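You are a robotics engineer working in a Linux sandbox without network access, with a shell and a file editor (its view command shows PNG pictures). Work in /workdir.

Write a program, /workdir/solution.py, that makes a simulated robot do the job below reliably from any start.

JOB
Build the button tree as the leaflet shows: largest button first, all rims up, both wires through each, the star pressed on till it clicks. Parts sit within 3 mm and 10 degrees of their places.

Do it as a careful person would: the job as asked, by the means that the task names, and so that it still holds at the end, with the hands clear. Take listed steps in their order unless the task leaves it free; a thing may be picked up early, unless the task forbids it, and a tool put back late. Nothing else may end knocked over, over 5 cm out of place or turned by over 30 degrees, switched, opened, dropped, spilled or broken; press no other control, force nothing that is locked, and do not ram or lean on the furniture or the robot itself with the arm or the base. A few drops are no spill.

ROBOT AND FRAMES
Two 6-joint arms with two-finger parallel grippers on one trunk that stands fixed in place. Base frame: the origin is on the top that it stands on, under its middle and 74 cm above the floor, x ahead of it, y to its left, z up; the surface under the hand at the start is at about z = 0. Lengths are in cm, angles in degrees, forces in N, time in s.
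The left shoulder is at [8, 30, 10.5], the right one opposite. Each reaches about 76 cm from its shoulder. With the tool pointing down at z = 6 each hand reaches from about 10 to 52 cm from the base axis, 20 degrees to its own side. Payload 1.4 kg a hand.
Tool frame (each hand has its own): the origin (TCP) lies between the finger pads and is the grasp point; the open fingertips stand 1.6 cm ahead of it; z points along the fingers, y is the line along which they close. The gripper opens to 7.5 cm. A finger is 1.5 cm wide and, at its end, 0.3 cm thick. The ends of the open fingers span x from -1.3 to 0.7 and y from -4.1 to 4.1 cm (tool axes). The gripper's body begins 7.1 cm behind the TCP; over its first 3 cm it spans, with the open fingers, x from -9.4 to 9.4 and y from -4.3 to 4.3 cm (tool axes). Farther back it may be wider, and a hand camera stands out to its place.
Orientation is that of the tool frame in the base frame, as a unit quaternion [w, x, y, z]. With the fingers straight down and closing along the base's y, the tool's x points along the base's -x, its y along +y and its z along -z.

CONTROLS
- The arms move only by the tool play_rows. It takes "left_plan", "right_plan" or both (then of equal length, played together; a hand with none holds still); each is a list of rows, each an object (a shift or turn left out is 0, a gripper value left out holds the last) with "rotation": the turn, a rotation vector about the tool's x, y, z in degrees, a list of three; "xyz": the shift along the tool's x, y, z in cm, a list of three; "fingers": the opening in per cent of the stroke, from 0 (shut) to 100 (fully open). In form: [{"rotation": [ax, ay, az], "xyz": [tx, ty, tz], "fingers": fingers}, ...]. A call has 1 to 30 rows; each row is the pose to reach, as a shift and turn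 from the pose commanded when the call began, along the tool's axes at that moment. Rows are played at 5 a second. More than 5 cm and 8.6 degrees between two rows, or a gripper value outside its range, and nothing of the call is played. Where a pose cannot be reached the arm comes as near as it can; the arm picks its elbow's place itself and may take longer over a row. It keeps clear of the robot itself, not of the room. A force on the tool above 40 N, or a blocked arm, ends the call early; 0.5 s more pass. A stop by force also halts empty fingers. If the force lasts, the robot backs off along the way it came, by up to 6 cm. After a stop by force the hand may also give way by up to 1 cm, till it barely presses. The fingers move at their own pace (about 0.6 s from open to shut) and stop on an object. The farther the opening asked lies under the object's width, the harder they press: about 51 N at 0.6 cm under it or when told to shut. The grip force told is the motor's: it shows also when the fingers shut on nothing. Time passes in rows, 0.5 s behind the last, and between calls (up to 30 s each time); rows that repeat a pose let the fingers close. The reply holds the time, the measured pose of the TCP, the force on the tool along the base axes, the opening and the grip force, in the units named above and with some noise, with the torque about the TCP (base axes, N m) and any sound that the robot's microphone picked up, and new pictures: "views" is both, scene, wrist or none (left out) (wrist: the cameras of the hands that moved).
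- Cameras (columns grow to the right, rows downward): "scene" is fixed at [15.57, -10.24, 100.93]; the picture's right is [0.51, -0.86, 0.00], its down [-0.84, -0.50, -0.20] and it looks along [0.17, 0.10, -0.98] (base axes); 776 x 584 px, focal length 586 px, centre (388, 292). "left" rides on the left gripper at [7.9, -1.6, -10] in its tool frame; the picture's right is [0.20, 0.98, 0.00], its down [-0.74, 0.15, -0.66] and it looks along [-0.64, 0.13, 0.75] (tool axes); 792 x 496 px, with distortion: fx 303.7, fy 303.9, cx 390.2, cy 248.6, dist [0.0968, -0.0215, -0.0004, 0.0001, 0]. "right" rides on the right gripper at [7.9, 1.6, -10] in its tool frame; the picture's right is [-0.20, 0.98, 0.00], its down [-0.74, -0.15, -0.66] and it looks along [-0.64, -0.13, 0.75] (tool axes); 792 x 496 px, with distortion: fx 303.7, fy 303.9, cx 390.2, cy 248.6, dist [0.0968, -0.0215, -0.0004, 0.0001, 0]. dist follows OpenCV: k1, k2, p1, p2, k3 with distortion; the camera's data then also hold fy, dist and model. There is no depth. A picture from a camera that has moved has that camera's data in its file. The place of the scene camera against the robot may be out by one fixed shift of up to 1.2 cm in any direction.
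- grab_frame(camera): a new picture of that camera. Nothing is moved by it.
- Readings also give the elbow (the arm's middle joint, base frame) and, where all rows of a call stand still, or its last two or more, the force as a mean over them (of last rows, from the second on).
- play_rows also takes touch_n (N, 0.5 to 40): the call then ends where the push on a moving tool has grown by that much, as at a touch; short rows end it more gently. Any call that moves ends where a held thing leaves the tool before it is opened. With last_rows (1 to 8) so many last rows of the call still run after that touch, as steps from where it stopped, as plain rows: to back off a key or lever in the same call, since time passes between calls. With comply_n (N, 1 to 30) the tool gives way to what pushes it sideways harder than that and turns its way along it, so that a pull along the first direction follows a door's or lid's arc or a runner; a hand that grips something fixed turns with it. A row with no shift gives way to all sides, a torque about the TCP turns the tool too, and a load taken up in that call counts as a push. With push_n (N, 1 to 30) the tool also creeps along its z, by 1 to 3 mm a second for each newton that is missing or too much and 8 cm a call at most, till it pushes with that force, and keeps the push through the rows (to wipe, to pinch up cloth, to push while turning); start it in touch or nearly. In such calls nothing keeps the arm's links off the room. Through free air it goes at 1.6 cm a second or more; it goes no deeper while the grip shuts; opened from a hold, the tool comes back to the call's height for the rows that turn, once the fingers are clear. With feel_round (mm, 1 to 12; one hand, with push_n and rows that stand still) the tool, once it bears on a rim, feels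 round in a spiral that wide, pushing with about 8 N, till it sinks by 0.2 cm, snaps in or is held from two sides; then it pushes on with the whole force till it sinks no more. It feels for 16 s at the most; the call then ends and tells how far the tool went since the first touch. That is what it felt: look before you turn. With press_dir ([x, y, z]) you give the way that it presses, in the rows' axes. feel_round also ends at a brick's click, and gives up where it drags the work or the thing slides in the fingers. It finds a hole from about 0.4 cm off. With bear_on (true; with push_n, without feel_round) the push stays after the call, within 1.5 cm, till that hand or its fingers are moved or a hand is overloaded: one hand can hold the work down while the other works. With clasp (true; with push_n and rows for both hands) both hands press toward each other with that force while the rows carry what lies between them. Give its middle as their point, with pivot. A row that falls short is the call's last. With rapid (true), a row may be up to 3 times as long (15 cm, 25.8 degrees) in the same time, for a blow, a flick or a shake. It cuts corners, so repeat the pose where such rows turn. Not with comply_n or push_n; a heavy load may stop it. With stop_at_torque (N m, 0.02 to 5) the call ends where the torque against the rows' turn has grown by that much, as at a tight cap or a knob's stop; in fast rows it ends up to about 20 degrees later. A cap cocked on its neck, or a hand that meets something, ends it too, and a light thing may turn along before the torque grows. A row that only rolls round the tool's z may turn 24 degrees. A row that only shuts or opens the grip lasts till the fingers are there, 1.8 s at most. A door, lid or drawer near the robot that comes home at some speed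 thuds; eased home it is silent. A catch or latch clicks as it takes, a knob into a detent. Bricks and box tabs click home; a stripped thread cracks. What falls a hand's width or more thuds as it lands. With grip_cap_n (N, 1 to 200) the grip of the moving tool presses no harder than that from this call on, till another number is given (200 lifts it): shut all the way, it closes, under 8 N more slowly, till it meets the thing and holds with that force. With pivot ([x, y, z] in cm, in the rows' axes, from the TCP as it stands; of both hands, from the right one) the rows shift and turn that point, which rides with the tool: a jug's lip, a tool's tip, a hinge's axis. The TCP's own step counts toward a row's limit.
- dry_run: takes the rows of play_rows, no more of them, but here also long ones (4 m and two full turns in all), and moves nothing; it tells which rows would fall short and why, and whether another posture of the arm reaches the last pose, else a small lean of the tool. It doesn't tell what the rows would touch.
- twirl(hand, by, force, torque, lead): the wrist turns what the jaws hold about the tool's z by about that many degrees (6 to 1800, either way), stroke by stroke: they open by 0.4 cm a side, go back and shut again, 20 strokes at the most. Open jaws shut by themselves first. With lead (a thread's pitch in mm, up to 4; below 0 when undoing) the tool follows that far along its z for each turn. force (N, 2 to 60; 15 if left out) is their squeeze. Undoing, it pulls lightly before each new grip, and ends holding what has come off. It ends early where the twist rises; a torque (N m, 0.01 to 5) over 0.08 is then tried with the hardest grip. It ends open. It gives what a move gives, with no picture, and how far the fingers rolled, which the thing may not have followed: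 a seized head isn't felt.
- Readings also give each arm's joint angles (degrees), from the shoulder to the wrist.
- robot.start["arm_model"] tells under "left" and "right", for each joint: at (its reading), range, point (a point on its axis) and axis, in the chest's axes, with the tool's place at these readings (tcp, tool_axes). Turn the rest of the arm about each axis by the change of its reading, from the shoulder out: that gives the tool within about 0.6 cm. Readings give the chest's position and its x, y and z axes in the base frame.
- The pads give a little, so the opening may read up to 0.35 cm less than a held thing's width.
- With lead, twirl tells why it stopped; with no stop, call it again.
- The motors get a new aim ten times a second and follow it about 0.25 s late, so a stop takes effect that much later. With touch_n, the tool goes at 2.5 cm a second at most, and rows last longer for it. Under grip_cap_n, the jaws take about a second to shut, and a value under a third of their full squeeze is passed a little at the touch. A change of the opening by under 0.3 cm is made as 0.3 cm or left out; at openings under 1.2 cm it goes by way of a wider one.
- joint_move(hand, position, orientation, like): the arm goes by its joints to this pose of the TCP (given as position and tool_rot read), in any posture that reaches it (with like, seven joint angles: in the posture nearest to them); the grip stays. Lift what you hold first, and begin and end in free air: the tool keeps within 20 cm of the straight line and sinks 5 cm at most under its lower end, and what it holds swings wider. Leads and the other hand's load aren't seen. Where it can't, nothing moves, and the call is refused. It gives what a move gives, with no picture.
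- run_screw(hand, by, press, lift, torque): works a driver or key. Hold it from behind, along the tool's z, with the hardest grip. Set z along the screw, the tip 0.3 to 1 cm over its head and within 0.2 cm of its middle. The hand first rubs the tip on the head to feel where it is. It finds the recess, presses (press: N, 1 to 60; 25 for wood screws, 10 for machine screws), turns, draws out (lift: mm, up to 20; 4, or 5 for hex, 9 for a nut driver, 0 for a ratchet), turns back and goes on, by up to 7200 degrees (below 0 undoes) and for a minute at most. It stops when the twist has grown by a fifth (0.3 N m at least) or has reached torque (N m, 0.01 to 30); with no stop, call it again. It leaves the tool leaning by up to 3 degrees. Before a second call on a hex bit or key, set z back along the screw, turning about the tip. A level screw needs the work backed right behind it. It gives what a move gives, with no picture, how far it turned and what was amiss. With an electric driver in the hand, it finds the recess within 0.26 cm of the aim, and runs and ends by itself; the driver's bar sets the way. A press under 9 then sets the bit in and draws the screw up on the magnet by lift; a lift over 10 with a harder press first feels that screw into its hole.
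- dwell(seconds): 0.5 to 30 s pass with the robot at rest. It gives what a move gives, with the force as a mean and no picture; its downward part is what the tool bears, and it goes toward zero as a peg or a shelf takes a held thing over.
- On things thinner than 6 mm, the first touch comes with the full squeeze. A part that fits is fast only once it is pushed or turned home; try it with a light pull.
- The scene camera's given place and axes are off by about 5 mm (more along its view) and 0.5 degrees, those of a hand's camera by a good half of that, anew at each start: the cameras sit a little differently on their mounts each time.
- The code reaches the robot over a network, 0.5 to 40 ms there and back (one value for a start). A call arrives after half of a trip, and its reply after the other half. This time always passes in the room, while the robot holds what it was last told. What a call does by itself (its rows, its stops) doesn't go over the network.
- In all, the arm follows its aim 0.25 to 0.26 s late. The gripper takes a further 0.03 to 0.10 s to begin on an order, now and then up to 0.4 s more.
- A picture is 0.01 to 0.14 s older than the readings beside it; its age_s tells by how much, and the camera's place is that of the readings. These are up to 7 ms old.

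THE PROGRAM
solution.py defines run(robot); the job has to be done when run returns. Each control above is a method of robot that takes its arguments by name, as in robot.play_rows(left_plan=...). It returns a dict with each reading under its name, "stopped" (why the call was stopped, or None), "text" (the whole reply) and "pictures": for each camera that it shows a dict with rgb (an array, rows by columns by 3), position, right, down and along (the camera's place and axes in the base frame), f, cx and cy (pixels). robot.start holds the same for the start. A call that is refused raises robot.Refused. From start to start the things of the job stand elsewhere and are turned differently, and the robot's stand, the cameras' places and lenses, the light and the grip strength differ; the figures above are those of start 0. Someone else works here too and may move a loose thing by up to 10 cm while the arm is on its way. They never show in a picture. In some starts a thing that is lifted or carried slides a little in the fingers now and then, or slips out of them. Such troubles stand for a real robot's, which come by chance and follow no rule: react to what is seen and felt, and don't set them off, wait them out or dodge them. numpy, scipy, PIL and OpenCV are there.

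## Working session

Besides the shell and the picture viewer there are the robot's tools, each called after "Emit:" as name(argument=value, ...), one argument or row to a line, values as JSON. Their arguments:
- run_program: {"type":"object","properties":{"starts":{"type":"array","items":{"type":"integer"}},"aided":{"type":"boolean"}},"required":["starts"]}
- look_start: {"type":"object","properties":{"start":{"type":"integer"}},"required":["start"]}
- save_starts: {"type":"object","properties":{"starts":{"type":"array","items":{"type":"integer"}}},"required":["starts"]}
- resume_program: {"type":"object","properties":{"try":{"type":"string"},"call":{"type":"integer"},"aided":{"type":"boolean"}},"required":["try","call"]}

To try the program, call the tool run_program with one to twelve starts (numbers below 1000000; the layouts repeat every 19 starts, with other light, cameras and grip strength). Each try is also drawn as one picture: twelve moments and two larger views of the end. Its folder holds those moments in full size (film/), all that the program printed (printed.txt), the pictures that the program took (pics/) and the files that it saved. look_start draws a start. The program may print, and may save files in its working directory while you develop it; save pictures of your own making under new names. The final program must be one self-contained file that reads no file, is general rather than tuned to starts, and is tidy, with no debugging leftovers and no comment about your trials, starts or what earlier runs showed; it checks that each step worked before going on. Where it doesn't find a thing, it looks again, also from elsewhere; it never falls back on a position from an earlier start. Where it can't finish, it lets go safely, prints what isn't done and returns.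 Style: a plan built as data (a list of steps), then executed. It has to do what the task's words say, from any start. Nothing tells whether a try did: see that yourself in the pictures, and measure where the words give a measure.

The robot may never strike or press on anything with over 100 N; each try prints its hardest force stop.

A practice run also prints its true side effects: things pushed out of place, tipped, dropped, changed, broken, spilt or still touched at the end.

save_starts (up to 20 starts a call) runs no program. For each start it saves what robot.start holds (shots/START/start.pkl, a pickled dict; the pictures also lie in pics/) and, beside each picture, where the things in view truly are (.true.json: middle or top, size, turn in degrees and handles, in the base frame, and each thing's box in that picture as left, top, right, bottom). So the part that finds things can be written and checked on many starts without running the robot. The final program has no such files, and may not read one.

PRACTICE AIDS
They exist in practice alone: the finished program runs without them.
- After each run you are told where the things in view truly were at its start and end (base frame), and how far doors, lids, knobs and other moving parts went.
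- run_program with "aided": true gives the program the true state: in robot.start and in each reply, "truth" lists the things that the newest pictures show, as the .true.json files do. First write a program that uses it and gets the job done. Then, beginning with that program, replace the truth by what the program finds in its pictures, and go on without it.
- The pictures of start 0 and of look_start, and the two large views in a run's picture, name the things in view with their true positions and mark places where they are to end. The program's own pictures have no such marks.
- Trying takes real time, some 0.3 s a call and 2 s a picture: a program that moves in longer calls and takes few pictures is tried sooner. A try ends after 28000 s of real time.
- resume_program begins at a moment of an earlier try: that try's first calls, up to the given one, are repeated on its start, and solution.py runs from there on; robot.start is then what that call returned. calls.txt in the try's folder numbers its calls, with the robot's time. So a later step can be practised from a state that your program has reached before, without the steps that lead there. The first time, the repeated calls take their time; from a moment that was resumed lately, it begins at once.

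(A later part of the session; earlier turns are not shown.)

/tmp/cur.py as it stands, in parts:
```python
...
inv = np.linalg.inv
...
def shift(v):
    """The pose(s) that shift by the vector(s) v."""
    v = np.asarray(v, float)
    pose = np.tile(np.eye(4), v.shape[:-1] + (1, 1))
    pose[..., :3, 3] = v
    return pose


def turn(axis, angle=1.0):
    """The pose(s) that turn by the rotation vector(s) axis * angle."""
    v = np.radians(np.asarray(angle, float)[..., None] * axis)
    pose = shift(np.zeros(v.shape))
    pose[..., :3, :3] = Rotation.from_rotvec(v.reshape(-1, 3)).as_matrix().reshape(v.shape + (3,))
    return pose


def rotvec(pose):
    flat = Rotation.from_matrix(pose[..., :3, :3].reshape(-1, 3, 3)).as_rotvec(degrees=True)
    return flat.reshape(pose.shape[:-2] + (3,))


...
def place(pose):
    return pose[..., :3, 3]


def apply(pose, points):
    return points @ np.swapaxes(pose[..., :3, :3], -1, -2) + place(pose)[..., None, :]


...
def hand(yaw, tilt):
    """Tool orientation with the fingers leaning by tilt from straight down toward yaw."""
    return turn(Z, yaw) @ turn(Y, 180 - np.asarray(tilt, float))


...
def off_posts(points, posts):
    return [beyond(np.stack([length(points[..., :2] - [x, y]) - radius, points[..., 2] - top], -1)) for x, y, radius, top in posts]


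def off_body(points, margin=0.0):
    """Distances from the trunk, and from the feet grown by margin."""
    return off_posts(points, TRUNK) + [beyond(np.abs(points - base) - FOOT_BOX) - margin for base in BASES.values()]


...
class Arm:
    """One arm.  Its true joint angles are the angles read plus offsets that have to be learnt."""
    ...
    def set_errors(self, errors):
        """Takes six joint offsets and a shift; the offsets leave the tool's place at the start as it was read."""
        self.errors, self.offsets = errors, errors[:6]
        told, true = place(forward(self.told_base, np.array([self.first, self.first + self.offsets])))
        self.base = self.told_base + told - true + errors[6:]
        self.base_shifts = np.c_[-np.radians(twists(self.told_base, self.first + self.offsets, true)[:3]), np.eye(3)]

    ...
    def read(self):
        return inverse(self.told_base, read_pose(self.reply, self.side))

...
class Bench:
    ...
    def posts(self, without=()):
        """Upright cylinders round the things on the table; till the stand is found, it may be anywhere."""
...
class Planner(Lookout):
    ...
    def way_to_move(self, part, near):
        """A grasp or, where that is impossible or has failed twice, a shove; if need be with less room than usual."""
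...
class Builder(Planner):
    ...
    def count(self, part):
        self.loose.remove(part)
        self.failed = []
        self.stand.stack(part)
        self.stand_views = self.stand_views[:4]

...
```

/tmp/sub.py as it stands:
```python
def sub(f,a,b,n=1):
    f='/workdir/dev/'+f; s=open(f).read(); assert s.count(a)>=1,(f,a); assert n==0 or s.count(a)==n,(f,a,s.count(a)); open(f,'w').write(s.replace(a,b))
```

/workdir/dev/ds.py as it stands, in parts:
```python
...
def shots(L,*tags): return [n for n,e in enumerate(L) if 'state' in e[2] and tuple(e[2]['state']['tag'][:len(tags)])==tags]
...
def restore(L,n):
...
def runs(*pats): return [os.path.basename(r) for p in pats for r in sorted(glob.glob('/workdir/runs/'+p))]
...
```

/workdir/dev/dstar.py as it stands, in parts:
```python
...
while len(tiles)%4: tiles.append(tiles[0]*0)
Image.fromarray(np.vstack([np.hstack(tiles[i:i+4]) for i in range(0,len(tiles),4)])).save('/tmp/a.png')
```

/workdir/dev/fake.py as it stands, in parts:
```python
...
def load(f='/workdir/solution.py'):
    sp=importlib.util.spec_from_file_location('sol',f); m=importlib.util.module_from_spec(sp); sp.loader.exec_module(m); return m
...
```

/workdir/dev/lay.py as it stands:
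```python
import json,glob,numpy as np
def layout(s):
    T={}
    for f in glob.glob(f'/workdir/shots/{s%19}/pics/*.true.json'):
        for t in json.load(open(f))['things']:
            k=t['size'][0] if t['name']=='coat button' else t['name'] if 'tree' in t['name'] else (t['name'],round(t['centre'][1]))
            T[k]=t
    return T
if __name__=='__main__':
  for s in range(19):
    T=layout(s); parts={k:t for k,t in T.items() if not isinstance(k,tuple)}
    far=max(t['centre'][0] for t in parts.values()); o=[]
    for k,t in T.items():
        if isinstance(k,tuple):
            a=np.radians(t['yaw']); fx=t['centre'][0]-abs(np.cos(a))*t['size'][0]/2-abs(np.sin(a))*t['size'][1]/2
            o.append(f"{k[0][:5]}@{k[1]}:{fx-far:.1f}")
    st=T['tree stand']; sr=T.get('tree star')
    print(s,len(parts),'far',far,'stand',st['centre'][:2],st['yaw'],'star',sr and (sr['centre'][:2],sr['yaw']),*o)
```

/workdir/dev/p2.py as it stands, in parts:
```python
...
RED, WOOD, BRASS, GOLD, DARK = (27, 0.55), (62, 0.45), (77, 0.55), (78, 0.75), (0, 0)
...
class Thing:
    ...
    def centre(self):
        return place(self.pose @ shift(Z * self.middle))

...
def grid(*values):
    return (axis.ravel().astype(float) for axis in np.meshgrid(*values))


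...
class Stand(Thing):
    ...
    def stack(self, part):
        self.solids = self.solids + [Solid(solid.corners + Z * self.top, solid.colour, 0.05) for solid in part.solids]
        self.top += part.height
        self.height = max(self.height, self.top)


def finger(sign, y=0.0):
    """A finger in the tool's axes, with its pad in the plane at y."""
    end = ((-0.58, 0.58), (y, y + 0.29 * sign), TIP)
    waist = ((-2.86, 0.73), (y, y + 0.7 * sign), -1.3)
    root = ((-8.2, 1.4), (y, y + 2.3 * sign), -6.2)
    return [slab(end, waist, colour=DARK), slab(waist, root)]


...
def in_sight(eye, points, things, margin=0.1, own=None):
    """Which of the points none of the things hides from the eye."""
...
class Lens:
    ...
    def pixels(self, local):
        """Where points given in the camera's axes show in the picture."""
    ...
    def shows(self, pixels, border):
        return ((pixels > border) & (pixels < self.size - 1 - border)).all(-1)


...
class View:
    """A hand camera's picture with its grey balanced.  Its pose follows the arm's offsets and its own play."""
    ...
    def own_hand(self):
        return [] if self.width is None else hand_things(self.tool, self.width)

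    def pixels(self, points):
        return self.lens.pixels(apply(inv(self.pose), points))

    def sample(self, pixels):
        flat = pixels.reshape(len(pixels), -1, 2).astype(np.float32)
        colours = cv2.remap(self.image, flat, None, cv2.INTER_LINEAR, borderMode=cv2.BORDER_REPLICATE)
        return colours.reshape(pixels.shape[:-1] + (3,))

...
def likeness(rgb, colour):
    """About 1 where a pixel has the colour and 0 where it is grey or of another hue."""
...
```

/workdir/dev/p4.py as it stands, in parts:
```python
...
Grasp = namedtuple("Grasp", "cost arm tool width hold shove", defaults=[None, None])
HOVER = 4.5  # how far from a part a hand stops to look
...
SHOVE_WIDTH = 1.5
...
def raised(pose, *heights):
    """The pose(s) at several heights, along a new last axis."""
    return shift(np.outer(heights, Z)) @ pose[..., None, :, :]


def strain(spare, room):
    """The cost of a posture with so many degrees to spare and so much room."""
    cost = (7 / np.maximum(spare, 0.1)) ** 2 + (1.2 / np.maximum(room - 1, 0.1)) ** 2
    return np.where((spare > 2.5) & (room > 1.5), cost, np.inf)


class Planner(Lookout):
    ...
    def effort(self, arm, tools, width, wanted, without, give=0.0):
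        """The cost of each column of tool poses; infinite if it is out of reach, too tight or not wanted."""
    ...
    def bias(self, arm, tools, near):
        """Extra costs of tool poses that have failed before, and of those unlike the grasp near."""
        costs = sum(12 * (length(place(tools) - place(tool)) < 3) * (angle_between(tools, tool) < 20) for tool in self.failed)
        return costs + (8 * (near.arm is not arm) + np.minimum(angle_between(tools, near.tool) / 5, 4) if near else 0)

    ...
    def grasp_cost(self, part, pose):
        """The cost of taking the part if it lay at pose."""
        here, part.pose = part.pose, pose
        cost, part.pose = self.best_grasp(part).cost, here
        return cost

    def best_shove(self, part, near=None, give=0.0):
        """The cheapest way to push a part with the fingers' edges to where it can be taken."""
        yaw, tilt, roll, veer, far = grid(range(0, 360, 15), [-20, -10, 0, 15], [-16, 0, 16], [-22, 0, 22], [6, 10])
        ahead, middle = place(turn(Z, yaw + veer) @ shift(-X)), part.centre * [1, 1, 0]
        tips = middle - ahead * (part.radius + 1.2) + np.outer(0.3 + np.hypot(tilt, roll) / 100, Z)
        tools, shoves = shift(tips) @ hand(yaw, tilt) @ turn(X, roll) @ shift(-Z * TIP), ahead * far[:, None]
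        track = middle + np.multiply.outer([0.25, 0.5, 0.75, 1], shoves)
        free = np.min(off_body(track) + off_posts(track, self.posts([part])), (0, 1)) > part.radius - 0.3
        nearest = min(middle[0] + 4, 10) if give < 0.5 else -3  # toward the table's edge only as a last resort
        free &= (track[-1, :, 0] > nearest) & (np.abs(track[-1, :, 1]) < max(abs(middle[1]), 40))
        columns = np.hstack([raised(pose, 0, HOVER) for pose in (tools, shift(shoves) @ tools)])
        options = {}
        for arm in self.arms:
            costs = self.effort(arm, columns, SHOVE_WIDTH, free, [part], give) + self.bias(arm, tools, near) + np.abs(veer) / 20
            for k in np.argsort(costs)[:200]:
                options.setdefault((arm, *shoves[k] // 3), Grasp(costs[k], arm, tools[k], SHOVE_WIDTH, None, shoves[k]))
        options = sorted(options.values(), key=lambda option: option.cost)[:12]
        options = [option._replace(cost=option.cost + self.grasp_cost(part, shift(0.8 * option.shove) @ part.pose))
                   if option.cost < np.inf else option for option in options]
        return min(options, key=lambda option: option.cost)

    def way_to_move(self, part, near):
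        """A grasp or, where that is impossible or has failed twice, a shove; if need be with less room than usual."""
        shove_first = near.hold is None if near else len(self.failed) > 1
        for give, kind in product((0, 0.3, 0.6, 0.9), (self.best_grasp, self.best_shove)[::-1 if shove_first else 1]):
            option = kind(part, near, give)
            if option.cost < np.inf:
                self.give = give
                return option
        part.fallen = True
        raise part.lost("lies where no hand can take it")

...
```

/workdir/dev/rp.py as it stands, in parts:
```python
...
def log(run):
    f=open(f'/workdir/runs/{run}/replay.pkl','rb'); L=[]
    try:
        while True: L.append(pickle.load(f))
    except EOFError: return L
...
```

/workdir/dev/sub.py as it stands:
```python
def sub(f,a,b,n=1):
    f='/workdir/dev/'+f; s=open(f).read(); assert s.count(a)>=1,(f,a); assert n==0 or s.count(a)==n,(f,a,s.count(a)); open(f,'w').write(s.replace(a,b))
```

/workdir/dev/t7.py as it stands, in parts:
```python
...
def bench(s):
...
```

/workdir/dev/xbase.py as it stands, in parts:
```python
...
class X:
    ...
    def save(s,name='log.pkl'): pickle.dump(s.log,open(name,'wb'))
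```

```bash
cd /workdir/dev; export OMP_NUM_THREADS=1; cat > t9.py <<'E'
# can a part that has fallen anywhere be taken?
from t7 import *
import collections
def do(job):
    s,i=job; rng=np.random.default_rng(s*100+i); b=bench(s); k=rng.choice([7,7,7,7,0,1,2,3,4,5,6])
    for p in list(b.loose[:k]): b.loose.remove(p); b.stand.stack(p)
    p=b.loose[0]; near=i%2==0; st=b.stand.centre
    while True:
        if near: a=rng.uniform(0,7); xy=st+np.array([np.cos(a),np.sin(a),0])*(5+p.radius*(.8 if k==7 else 1)+rng.exponential(1))
        else: xy=np.array([rng.uniform(4,b.depth+4),rng.uniform(-42,42),0])
        if min(off_body(xy)+off_posts(xy+Z*.3,b.posts([p])))>p.radius*.79: break
    p.pose=turn(Z,rng.uniform(0,360))@(p.rests[0] if k==7 else np.eye(4)); p.pose=shift((xy-p.centre)*[1,1,0])@p.pose; b.depth=max(b.depth,xy[0]); x=''; t0=time.time()
    try:
        for _ in range(3):
            g=b.way_to_move(p,None); x+='GS'[g.hold is None]+('!' if b.give>0 else '')
            if g.hold is not None: break
            p.pose=shift(.8*g.shove)@p.pose
    except Trouble: x+='FAIL'
    return near,k==7,x,s,k,xy[:2].round(),(xy-st)[:2].round(),time.time()-t0
if __name__=='__main__':
    import multiprocessing as mp
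    R=mp.Pool(2).map(do,[(s,i) for s in range(19) for i in range(int(sys.argv[1]))],1)
    for key in product((1,0),(1,0)): print('near,star',key,dict(collections.Counter(r[2] for r in R if r[:2]==key)))
    print('max t',max(r[-1] for r in R))
    for r in R:
        if 'FAIL' in r[2]: print(*r[2:7],end=' | ')
E
time python3 t9.py 16
```

```text
near,star (1, 1) {'SG': 6, 'G': 31, 'FAIL': 9, 'G!': 5, 'S!G': 3}
near,star (1, 0) {'G': 81, 'SG': 1, 'G!': 9, 'S!G': 3, 'FAIL': 4}
near,star (0, 1) {'G': 51, 'SG': 6, 'S!G': 1}
near,star (0, 0) {'G': 91, 'G!': 2, 'FAIL': 1}
max t 2.899013042449951
FAIL 3 7 [9. 2.] [-5. -5.] | FAIL 3 2 [6. 4.] [-8. -3.] | FAIL 4 4 [46. 12.] [6. 4.] | FAIL 8 7 [ 51. -16.] [8. 1.] | FAIL 11 7 [40. 11.] [7. 0.] | FAIL 11 7 [39.  6.] [ 6. -5.] | FAIL 13 6 [46.  3.] [7. 1.] | FAIL 13 7 [47.  3.] [8. 1.] | FAIL 13 7 [47. -1.] [ 8. -3.] | FAIL 15 6 [ 12. -32.] [ -5. -38.] | FAIL 16 7 [48.  3.] [ 7. -1.] | FAIL 17 7 [42.  6.] [7. 2.] | FAIL 17 7 [42.  1.] [ 7. -3.] | FAIL 17 6 [41.  7.] [6. 3.] | 
real	0m34.158s
user	1m4.851s
sys	0m2.341s
```

```bash
cd /workdir/dev; export OMP_NUM_THREADS=1; cp p4.py /tmp/p4_old.py; python3 - <<'E'
from sub import sub
s=open('p4.py').read()
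a=s.index('    def best_shove(self'); b=s.index('    def way_to_move(')
s=s[:a]+'''    def best_shove(self, part, near=None, give=0.0):
        """The cheapest way to push a part with the fingers to where it can be taken."""
        tools, shoves, extra = pushes(part)
        middle = part.centre * [1, 1, 0]
        track = middle + np.multiply.outer([0.25, 0.5, 0.75, 1], shoves)
        free = np.min(off_body(track) + off_posts(track, self.posts([part])), (0, 1)) > 0.8 * part.radius - 0.3
        nearest = min(middle[0] + 4, 10) if give < 0.5 else -3  # toward the table's edge only as a last resort
        free &= (track[-1, :, 0] > nearest) & (np.abs(track[-1, :, 1]) < max(abs(middle[1]), 40))
        tools, shoves, extra = tools[free], shoves[free], extra[free]
        columns = np.hstack([raised(tools, 0, HOVER), raised(shift(shoves / 2) @ tools, 0), raised(shift(shoves) @ tools, 0, HOVER)])
        options = {}
        for arm in self.arms:
            costs = self.effort(arm, columns, SHOVE_WIDTH, True, [part], give) + self.bias(arm, tools, near) + extra
            for k in np.argsort(costs)[:200]:
                options.setdefault((arm, *shoves[k] // 3), Grasp(costs[k], arm, tools[k], SHOVE_WIDTH, None, shoves[k]))
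        options = sorted(options.values(), key=lambda option: option.cost)[:12]
        options = [option._replace(cost=option.cost + self.grasp_cost(part, shift(0.8 * option.shove) @ part.pose))
                   if option.cost < np.inf else option for option in options]
        return min(options, key=lambda option: option.cost)

'''+s[b:]
s=s.replace('''def strain(spare, room):''','''def pushes(part):
    """Tool poses from which the fingers can push a part over the table, the shoves that they give, and their costs."""
    yaw, tilt, roll, veer, far = grid(range(0, 360, 15), TILTS, ROLLS, VEERS, [6, 10])
    tools, ahead = hand(yaw, tilt) @ turn(X, roll), place(turn(Z, yaw + veer) @ shift(-X))
    corners = apply(tools, np.vstack([finger(sign, sign * SHOVE_WIDTH / 2)[0].corners for sign in (-1, 1)]))
    tips, waists = (corners[:, np.arange(16) // 4 % 2 == k] for k in (0, 1))
    lead, above = ((points * ahead[:, None]).sum(-1).max(1) for points in (tips, waists))
    overhang = (above - lead) / (waists - tips)[..., 2].mean(1)
    back = part.radius + 0.6 + lead + np.maximum(overhang, 0) * 2 * part.centre[2]
    tools = shift(part.centre * [1, 1, 0] - ahead * back[:, None] + np.outer(0.3 - tips[..., 2].min(1), Z)) @ tools
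    good = (overhang > -0.4) & (overhang < OVER)
    return tools[good], (ahead * far[:, None])[good], (np.abs(veer) / 25 + 4 * overhang ** 2)[good]


import os
TILTS,ROLLS,VEERS,OVER=eval(os.environ.get('PUSH','[-20,-10,0,15,30,42],[-30,-15,0,15,30],[-22,0,22],.7'))
def strain(spare, room):''')
open('p4.py','w').write(s)
E
for P in "[-20,-10,0,15,30,42],[-30,-15,0,15,30],[-22,0,22],.75" "[-20,-10,0,15,30,42],[-30,-15,0,15,30],[-22,0,22],1.1" "[-15,0,15,30,42],[-30,-15,0,15,30],[-135,-90,-45,-22,0,22,45,90,135,180],.75"; do echo $P; PUSH=$P python3 t9.py 16; echo; done
```

```text
[-20,-10,0,15,30,42],[-30,-15,0,15,30],[-22,0,22],.75
near,star (1, 1) {'SG': 8, 'G': 31, 'FAIL': 8, 'G!': 5, 'S!G': 2}
near,star (1, 0) {'G': 81, 'SG': 2, 'G!': 8, 'S!G': 3, 'FAIL': 4}
near,star (0, 1) {'G': 51, 'SG': 6, 'FAIL': 1}
near,star (0, 0) {'G': 91, 'G!': 2, 'FAIL': 1}
max t 5.3929526805877686
FAIL 3 7 [9. 2.] [-5. -5.] | FAIL 3 2 [6. 4.] [-8. -3.] | FAIL 4 4 [46. 12.] [6. 4.] | FAIL 8 7 [ 51. -16.] [8. 1.] | FAIL 11 7 [40. 11.] [7. 0.] | FAIL 13 6 [46.  3.] [7. 1.] | FAIL 13 7 [47.  3.] [8. 1.] | FAIL 13 7 [47. -1.] [ 8. -3.] | FAIL 15 7 [8. 6.] [-9. -1.] | FAIL 15 6 [ 12. -32.] [ -5. -38.] | FAIL 16 7 [48.  3.] [ 7. -1.] | FAIL 17 7 [42.  6.] [7. 2.] | FAIL 17 7 [42.  1.] [ 7. -3.] | FAIL 17 6 [41.  7.] [6. 3.] | 
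[-20,-10,0,15,30,42],[-30,-15,0,15,30],[-22,0,22],1.1
near,star (1, 1) {'SG': 8, 'G': 31, 'FAIL': 8, 'G!': 5, 'S!G': 2}
near,star (1, 0) {'G': 81, 'SG': 2, 'G!': 8, 'S!G': 3, 'FAIL': 4}
near,star (0, 1) {'G': 51, 'SG': 6, 'FAIL': 1}
near,star (0, 0) {'G': 91, 'G!': 2, 'FAIL': 1}
max t 5.652689695358276
FAIL 3 7 [9. 2.] [-5. -5.] | FAIL 3 2 [6. 4.] [-8. -3.] | FAIL 4 4 [46. 12.] [6. 4.] | FAIL 8 7 [ 51. -16.] [8. 1.] | FAIL 11 7 [40. 11.] [7. 0.] | FAIL 13 6 [46.  3.] [7. 1.] | FAIL 13 7 [47.  3.] [8. 1.] | FAIL 13 7 [47. -1.] [ 8. -3.] | FAIL 15 7 [8. 6.] [-9. -1.] | FAIL 15 6 [ 12. -32.] [ -5. -38.] | FAIL 16 7 [48.  3.] [ 7. -1.] | FAIL 17 7 [42.  6.] [7. 2.] | FAIL 17 7 [42.  1.] [ 7. -3.] | FAIL 17 6 [41.  7.] [6. 3.] | 
[-15,0,15,30,42],[-30,-15,0,15,30],[-135,-90,-45,-22,0,22,45,90,135,180],.75
near,star (1, 1) {'SG': 8, 'G': 31, 'FAIL': 7, 'G!': 5, 'S!G': 3}
near,star (1, 0) {'G': 81, 'SG': 2, 'G!': 7, 'S!G': 4, 'FAIL': 4}
near,star (0, 1) {'G': 51, 'SG': 6, 'S!G': 1}
near,star (0, 0) {'G': 91, 'G!': 2, 'FAIL': 1}
max t 14.02185320854187
FAIL 3 7 [9. 2.] [-5. -5.] | FAIL 3 2 [6. 4.] [-8. -3.] | FAIL 4 4 [46. 12.] [6. 4.] | FAIL 8 7 [ 51. -16.] [8. 1.] | FAIL 13 6 [46.  3.] [7. 1.] | FAIL 13 7 [47.  3.] [8. 1.] | FAIL 13 7 [47. -1.] [ 8. -3.] | FAIL 15 6 [ 12. -32.] [ -5. -38.] | FAIL 16 7 [48.  3.] [ 7. -1.] | FAIL 17 7 [42.  6.] [7. 2.] | FAIL 17 7 [42.  1.] [ 7. -3.] | FAIL 17 6 [41.  7.] [6. 3.] | 
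```

```bash
cd /workdir/dev; python3 lay.py; python3 - <<'E'
from lay import *
for k,t in layout(13).items():
    if isinstance(k,tuple): print(k,t)
E
```

```text
0 9 far 49.8 stand [20.7, 1.7] 138.0 star ([12.2, -15.6], 144.0) stock@-32:6.6 stock@40:6.6 leafl@8:6.1 stock@-52:6.6
1 9 far 50.9 stand [39.2, 2.0] -8.0 star ([33.2, -14.9], -175.0) stock@-32:5.5 stock@40:5.5 leafl@7:3.3 stock@-52:5.5
2 9 far 45.7 stand [39.3, 5.4] -69.0 star ([12.8, -21.5], -13.0) stock@34:10.6 stock@-38:10.6 leafl@-4:6.0 stock@-58:10.6 gable@70:-0.4
3 9 far 46.0 stand [14.1, 7.0] -164.0 star ([22.0, -23.5], 34.0) stock@-32:10.4 stock@40:10.4 stock@-52:10.4 leafl@1:5.2
4 8 far 39.6 stand [39.6, 7.8] -139.0 star ([23.7, -11.7], -166.0) stock@34:11.8 stock@-38:11.8 leafl@-1:9.6 stock@-58:11.8 gable@70:0.7
5 9 far 47.8 stand [36.8, 12.1] 87.0 star ([24.7, -19.2], 127.0) stock@-22:8.6 stock@-42:8.6 leafl@15:9.8 stock@50:8.6
6 9 far 45.9 stand [31.1, 4.5] -50.0 star ([15.7, -2.4], -159.0) stock@-28:10.5 stock@44:10.5 leafl@6:5.2 stock@-48:10.5
7 9 far 43.1 stand [26.4, 5.7] 137.0 star ([28.1, -22.6], -46.0) stock@-28:8.2 stock@44:8.2 leafl@7:4.3 stock@-48:8.2
8 9 far 45.0 stand [42.8, -16.9] 50.0 star ([12.9, -22.5], -86.0) stock@30:11.4 stock@-42:11.4 leafl@-6:7.1 gable@65:0.3 stock@-62:11.4
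9 9 far 48.5 stand [37.2, 8.2] -121.0 star ([10.7, -16.3], -84.0) stock@-32:7.9 stock@40:7.9 leafl@4:5.4 stock@-52:7.9
10 9 far 40.9 stand [23.6, 7.7] 3.0 star ([16.8, -13.4], -148.0) stock@-28:15.5 stock@44:15.5 leafl@5:6.4 stock@-48:15.5
11 9 far 35.1 stand [32.6, 10.9] 144.0 star ([3.0, -16.1], -178.0) stock@-32:11.2 stock@40:11.2 leafl@3:6.7 stock@-52:11.2
12 9 far 38.0 stand [18.1, 5.0] -16.0 star ([15.4, -7.9], -1.0) stock@-28:13.4 leafl@9:7.8 stock@44:13.4 stock@-48:13.4
13 9 far 47.1 stand [39.8, 2.2] -79.0 star ([18.8, -22.0], 145.0) stock@-32:9.2 stock@40:9.2 leafl@4:6.8 stock@-52:9.2
14 9 far 39.5 stand [29.1, 6.6] 95.0 star ([12.1, -10.4], -120.0) stock@-28:11.9 leafl@8:4.3 stock@44:11.9 stock@-48:11.9
15 9 far 41.2 stand [16.8, 6.7] -38.0 star ([29.3, -28.2], -5.0) stock@-32:15.1 stock@40:15.1 stock@-52:15.1 leafl@1:11.1
16 9 far 42.6 stand [40.8, 4.6] -179.0 star ([28.8, -28.1], -162.0) stock@34:8.8 stock@-38:8.8 leafl@-4:5.5 stock@-58:8.8
17 9 far 38.2 stand [35.5, 4.4] 97.0 star ([13.0, -10.4], 65.0) stock@-28:13.1 leafl@12:9.1 stock@44:13.1 stock@-48:13.1
18 8 far 37.7 stand [30.5, 3.1] 165.0 star ([19.5, -14.3], 171.0) stock@-28:8.6 stock@44:8.6 stock@-48:8.6 leafl@4:7.4
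('stock box', -32) {'name': 'stock box', 'centre': [66.5, -32.5, 4.1], 'size': [16.3, 20.3, 8.2], 'yaw': -90.0, 'tilt': 0, 'foot_top_z': [0.0, 8.2]}
('stock box', 40) {'name': 'stock box', 'centre': [66.5, 39.5, 4.1], 'size': [16.3, 20.3, 8.2], 'yaw': -90.0, 'tilt': 0, 'foot_top_z': [0.0, 8.2], 'box': [345, 276, 467, 426]}
('leaflet', 4) {'name': 'leaflet', 'centre': [63.9, 4.2, 13.3], 'size': [42.0, 19.3, 26.5], 'yaw': -89.0, 'tilt': 0, 'foot_top_z': [0.0, 26.5], 'box': [-28, 181, 325, 511]}
('stock box', -52) {'name': 'stock box', 'centre': [66.5, -52.5, 4.1], 'size': [16.3, 20.3, 8.2], 'yaw': -90.0, 'tilt': 0, 'foot_top_z': [0.0, 8.2]}
```

```bash
cd /workdir/dev; export OMP_NUM_THREADS=1; python3 - <<'E'
from sub import sub
sub('t9.py','''    while True:
''','''    lf=[t for kk,t in layout(s).items() if isinstance(kk,tuple) and kk[0]=='leaflet'][0]; a=np.radians(lf['yaw']); wall=lf['centre'][0]-abs(np.cos(a))*lf['size'][0]/2-abs(np.sin(a))*lf['size'][1]/2
    while True:
''')
sub('t9.py','''>p.radius*.79: break''','''>p.radius*.79 and xy[0]<wall-p.radius*.7: break''')
sub('t9.py','''b.depth=max(b.depth,xy[0]);''','''b.depth=max(b.depth,xy[0],(wall-3.5)*('WALL' in os.environ));''')
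E
python3 t9.py 16; echo;  WALL=1 python3 t9.py 16
```

```text
near,star (1, 1) {'SG': 9, 'G': 32, 'FAIL': 6, 'G!': 5, 'S!G': 2}
near,star (1, 0) {'G': 83, 'SG': 2, 'G!': 7, 'S!G': 2, 'FAIL': 4}
near,star (0, 1) {'G': 51, 'SG': 6, 'FAIL': 1}
near,star (0, 0) {'G': 91, 'G!': 2, 'FAIL': 1}
max t 5.176222562789917
FAIL 3 7 [9. 2.] [-5. -5.] | FAIL 3 2 [6. 4.] [-8. -3.] | FAIL 4 4 [46. 12.] [6. 4.] | FAIL 8 7 [ 46. -24.] [ 3. -7.] | FAIL 13 6 [46.  3.] [7. 1.] | FAIL 13 7 [47.  3.] [8. 1.] | FAIL 13 7 [47. -1.] [ 8. -3.] | FAIL 15 7 [8. 6.] [-9. -1.] | FAIL 15 6 [ 12. -32.] [ -5. -38.] | FAIL 17 7 [42.  6.] [7. 2.] | FAIL 17 7 [42.  1.] [ 7. -3.] | FAIL 17 6 [41.  7.] [6. 3.] | 
near,star (1, 1) {'SG': 10, 'G': 34, 'FAIL': 3, 'G!': 3, 'S!G': 4}
near,star (1, 0) {'G': 83, 'SG': 7, 'S!G': 2, 'FAIL': 2, 'G!': 4}
near,star (0, 1) {'G': 52, 'SG': 5, 'FAIL': 1}
near,star (0, 0) {'G': 91, 'G!': 2, 'FAIL': 1}
max t 5.383462429046631
FAIL 3 7 [9. 2.] [-5. -5.] | FAIL 3 2 [6. 4.] [-8. -3.] | FAIL 4 4 [46. 12.] [6. 4.] | FAIL 15 7 [8. 6.] [-9. -1.] | FAIL 15 6 [ 12. -32.] [ -5. -38.] | FAIL 17 7 [42.  6.] [7. 2.] | FAIL 17 7 [42.  1.] [ 7. -3.] | 
```

```bash
cd /workdir/dev; export OMP_NUM_THREADS=1; cat > mkwall.py <<'E'
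from ds import *
out=[]
for r in runs('019_*','023_*','021_*'):
    L=log(r); later=[k for k in range(len(L)) if 'state' in L[k][2] and L[k][2]['state']['stand'] is not None]
    if not later: continue
    b=restore(L,later[0]); V=[]
    for n in shots(L,'view_of')[:12]:
        side=L[n][1]['camera']; a=b.arms[side=='right']; V.append((side,L[n][2]['pictures'][side],a.errors,a.mount))
    st=dict(L[0][2]); st['pictures']={k:dict(v,rgb=np.zeros((496,792,0),np.uint8)) for k,v in st['pictures'].items()}
    out.append((r,st,V)); del L
pickle.dump(out,open('/tmp/wall.pkl','wb')); print(len(out))
E
python3 mkwall.py; cat > wall.py <<'E'
from dv import *
from PIL import Image
D=pickle.load(open('/tmp/wall.pkl','rb')); tiles=[]
for r,st,V in D[::2][:12]:
    xs,ys=np.arange(20,70,.25),np.arange(-50,50,.25); P=np.stack(np.meshgrid(xs,ys,[0],indexing='ij'),-1)[:,:,0]; stack=[]
    for side,pic,errors,mount in V:
        a=Arm(types.SimpleNamespace(start=st),side); a.set_errors(errors); a.mount=mount; v=View(pic,a); v.width=7.5
        px=v.pixels(P); ok=v.lens.shows(px,2)&in_sight(place(v.pose),P,v.own_hand(),.4)&(apply(inv(v.pose),P)[...,2]>1); im=v.sample(px); im[~ok]=np.nan; stack.append(im)
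    im=np.nan_to_num(np.nanmedian(stack,0)).clip(0,255).astype(np.uint8)[::-1,::-1].copy(); cv2.putText(im,r,(2,190),0,.45,(255,0,255)); tiles.append(im)
Image.fromarray(np.vstack([np.hstack(tiles[i:i+3]) for i in range(0,12,3)])).save('/tmp/a.png')
E
python3 wall.py 2>/dev/null
```

```text
27
```

View /tmp/a.png

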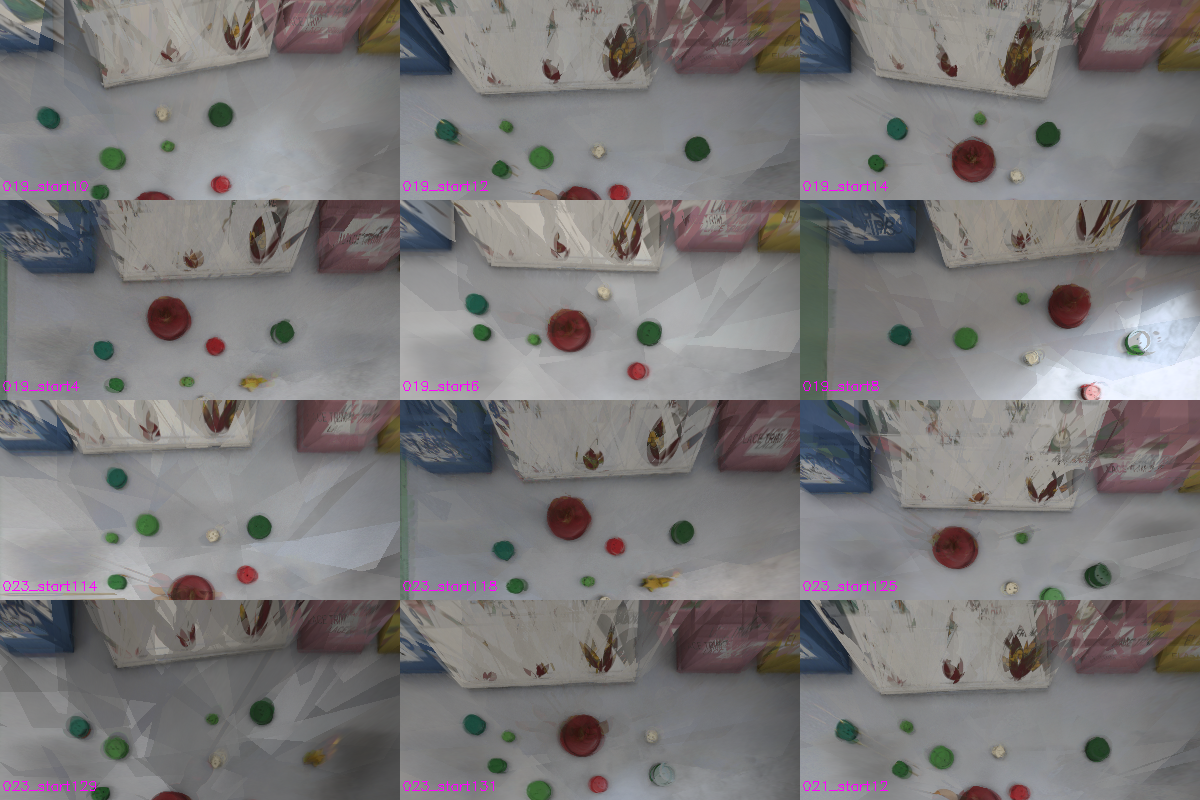

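```bash
cd /workdir/dev; export OMP_NUM_THREADS=1; cat > wall2.py <<'E'
from dv import *
def find_leaflet(views):
    """The middle of the leaflet's foot and its turn: the longest straight edge on the table that all views agree on."""
    xs, ys = np.arange(30, 75, 0.25), np.arange(-45, 45, 0.5)
    table = np.stack(np.meshgrid(xs, ys, [0]), -1)[:, :, 0]
    steps = []
    for view in views:
        pixels = view.pixels(table)
        hidden = ~view.lens.shows(pixels, 2) | ~in_sight(place(view.pose), table, view.own_hand(), 0.5)
        step = np.abs(gaussian_filter1d(likeness(view.sample(pixels), DARK), 1, order=1))
        steps.append(np.ma.array(np.minimum(gaussian_filter1d(step, 2), 0.04), mask=hidden))
    agreed = (np.ma.sum(steps, 0) / (np.ma.count(np.ma.array(steps), 0) + 1)).filled(0)
    agreed = (np.ma.array(steps).sum(0) / (np.ma.array(steps).count(0) + 1)).filled(0)
    x, y, yaw = grid(xs[:-40], range(-20, 21, 2), range(-15, 16))
    feet = shift(np.c_[x, y, 0 * x]) @ turn(Z, yaw)
    line = apply(feet, np.outer(np.arange(-20.5, 21), Y))
    score = map_coordinates(agreed, [(line[..., 1] - ys[0]) / 0.5, (line[..., 0] - xs[0]) / 0.25], order=1).mean(1)
    return feet[score.argmax()], score.max()
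from scipy.ndimage import map_coordinates
D=pickle.load(open('/tmp/wall.pkl','rb'))
for r,st,V in D:
    views=[]
    for side,pic,errors,mount in V:
        a=Arm(types.SimpleNamespace(start=st),side); a.set_errors(errors); a.mount=mount; v=View(pic,a); v.width=7.5; views.append(v)
    t0=time.time(); f,s=find_leaflet(views); lf=[t for k,t in layout(int(r.split('start')[1])).items() if isinstance(k,tuple) and k[0]=='leaflet'][0]
    T=shift([*lf['centre'][:2],0])@turn(Z,lf['yaw']+90)@shift(-X*lf['size'][1]/2)
    print(r,place(T)[:2],'err',place(inv(T)@f)[:2],rotvec(inv(T)@f)[2].round(),'%.3f %.1fs'%(s,time.time()-t0))
E
python3 wall2.py 2>&1 | tail -30
```

```text
019_start10 [51.33  3.16] err [0.33 0.79] 0.0 0.035 0.7s
019_start11 [42.15  2.97] err [0.33 1.04] 1.0 0.036 0.6s
019_start12 [46.56  8.36] err [ 0.18 -0.37] 1.0 0.035 0.5s
019_start13 [54.25  4.03] err [ 0.5  -0.04] -0.0 0.035 0.6s
019_start14 [47.07  9.21] err [0.55 0.89] -0.0 0.036 0.5s
019_start2 [52.76 -3.99] err [0.74 0.03] -0.0 0.035 0.5s
019_start4 [49.96 -1.44] err [ 0.77 -0.59] 0.0 0.035 0.6s
019_start5 [57.95 15.37] err [ 1.32 -1.35] -1.0 0.034 0.5s
019_start6 [51.86  6.24] err [ 0.65 -0.21] -0.0 0.035 0.5s
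019_start7 [47.75  7.13] err [0.26 0.86] -0.0 0.035 0.6s
019_start8 [54.62 -7.68] err [ 0.83 -0.43] -2.0 0.034 0.5s
019_start9 [56.1   5.31] err [0.57 0.76] -2.0 0.035 0.5s
023_start114 [56.66  8.16] err [ 0.59 -0.18] 0.0 0.035 0.5s
023_start115 [56.4   6.29] err [ 0.31 -0.33] -0.0 0.035 0.6s
023_start118 [49.96 -1.44] err [ 1.02 -0.6 ] 0.0 0.035 0.5s
023_start121 [47.75  7.13] err [0.51 0.86] -0.0 0.035 0.6s
023_start125 [42.15  2.97] err [ 0.62 -0.96] 1.0 0.035 0.5s
023_start126 [46.56  8.36] err [ 0.43 -0.38] 0.0 0.036 0.5s
023_start129 [54.82  0.02] err [ 0.67 -0.11] -1.0 0.036 0.6s
023_start130 [49.57 -4.47] err [0.21 0.46] 1.0 0.034 0.6s
023_start131 [48.06 11.96] err [0.45 0.02] 1.0 0.036 0.5s
023_start132 [46.16  4.41] err [ 0.36 -0.39] 1.0 0.036 0.6s
021_start12 [46.56  8.36] err [ 0.18 -0.37] 1.0 0.035 0.5s
021_start13 [54.25  4.03] err [ 0.75 -0.04] -1.0 0.035 0.5s
021_start2 [52.76 -3.99] err [0.74 0.03] 1.0 0.035 0.6s
021_start3 [52.26  1.21] err [0.44 0.82] -1.0 0.036 0.5s
021_start4 [49.96 -1.44] err [ 0.77 -0.59] 0.0 0.035 0.5s
```

```bash
cd /workdir/dev; export OMP_NUM_THREADS=1; cat > wall2.py <<'E'
from dv import *
from scipy.ndimage import map_coordinates
def find_backdrop(views):
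    xs, ys = np.arange(30, 75, 0.25), np.arange(-55, 55, 0.5)
    table = np.stack(np.meshgrid(xs, ys, [0]), -1)[:, :, 0]
    total, count = 0, 1
    for view in views:
        pixels = view.pixels(table)
        shown = view.lens.shows(pixels, 2) & in_sight(place(view.pose), table, view.own_hand(), 0.5)
        step = np.abs(gaussian_filter1d(likeness(view.sample(pixels), DARK), 1, order=1))
        total, count = total + shown * np.minimum(gaussian_filter1d(step, 2), 0.04), count + shown
    x, y, yaw = grid(xs[:-40], range(-20, 21, 2), range(-15, 16))
    feet = shift(np.c_[x, y, 0 * x]) @ turn(Z, yaw)
    line = apply(feet, np.outer(np.arange(-20.5, 21), Y))
    best = map_coordinates(total / count, [2 * (line[..., 1] - ys[0]), 4 * (line[..., 0] - xs[0])], order=1).mean(1).argmax()
    beside = (total / count)[(np.abs(ys - y[best]) > 24)&(np.abs(ys - y[best]) < 44)].mean(0)
    return feet[best], xs[beside.argmax()], xs[(beside>.7*beside.max()).argmax()],beside.max()
D=pickle.load(open('/tmp/wall.pkl','rb'))
for r,st,V in D:
    views=[]
    for side,pic,errors,mount in V:
        a=Arm(types.SimpleNamespace(start=st),side); a.set_errors(errors); a.mount=mount; v=View(pic,a); v.width=7.5; views.append(v)
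    f,bx,b2,s=find_backdrop(views); B=[t['centre'][0]-t['size'][1]/2 for k,t in layout(int(r.split('start')[1])).items() if isinstance(k,tuple) and k[0]=='stock box']
    print(r[9:],'%.1f: %.1f %.1f %.3f'%(B[0],bx-B[0],b2-B[0],s),end=' | ')
E
python3 wall2.py 2>&1 | tail -30
```

```text
10 56.4: 0.1 -1.1 0.024 | 11 46.4: 0.9 -1.6 0.027 | 12 51.4: 0.4 -1.4 0.027 | 13 56.4: 0.4 -1.1 0.028 | 14 51.4: 0.6 -1.1 0.027 | 2 56.4: 0.1 -1.4 0.027 | 4 51.4: 0.4 -1.1 0.029 | 5 56.4: 0.4 -0.9 0.027 | 6 56.4: 0.4 -0.6 0.029 | 7 51.4: 0.1 -1.1 0.029 | 8 56.4: -0.1 -1.6 0.029 | 9 56.4: 0.6 -0.9 0.028 | 114 56.4: 0.4 -1.1 0.025 | 115 56.4: 0.4 -0.9 0.028 | 118 51.4: 0.1 -0.9 0.030 | 121 51.4: 0.4 -0.9 0.030 | 125 46.4: 0.1 -1.1 0.029 | 126 51.4: 0.1 -1.1 0.028 | 129 56.4: 0.1 -1.1 0.027 | 130 51.4: 0.4 -1.1 0.029 | 131 51.4: 0.1 -1.1 0.028 | 132 46.4: 0.9 -1.1 0.025 | 12 51.4: 0.4 -1.4 0.028 | 13 56.4: 0.4 -1.1 0.029 | 2 56.4: 0.1 -1.4 0.028 | 3 56.4: 0.4 -1.1 0.027 | 4 51.4: 0.4 -0.9 0.029 | 
```

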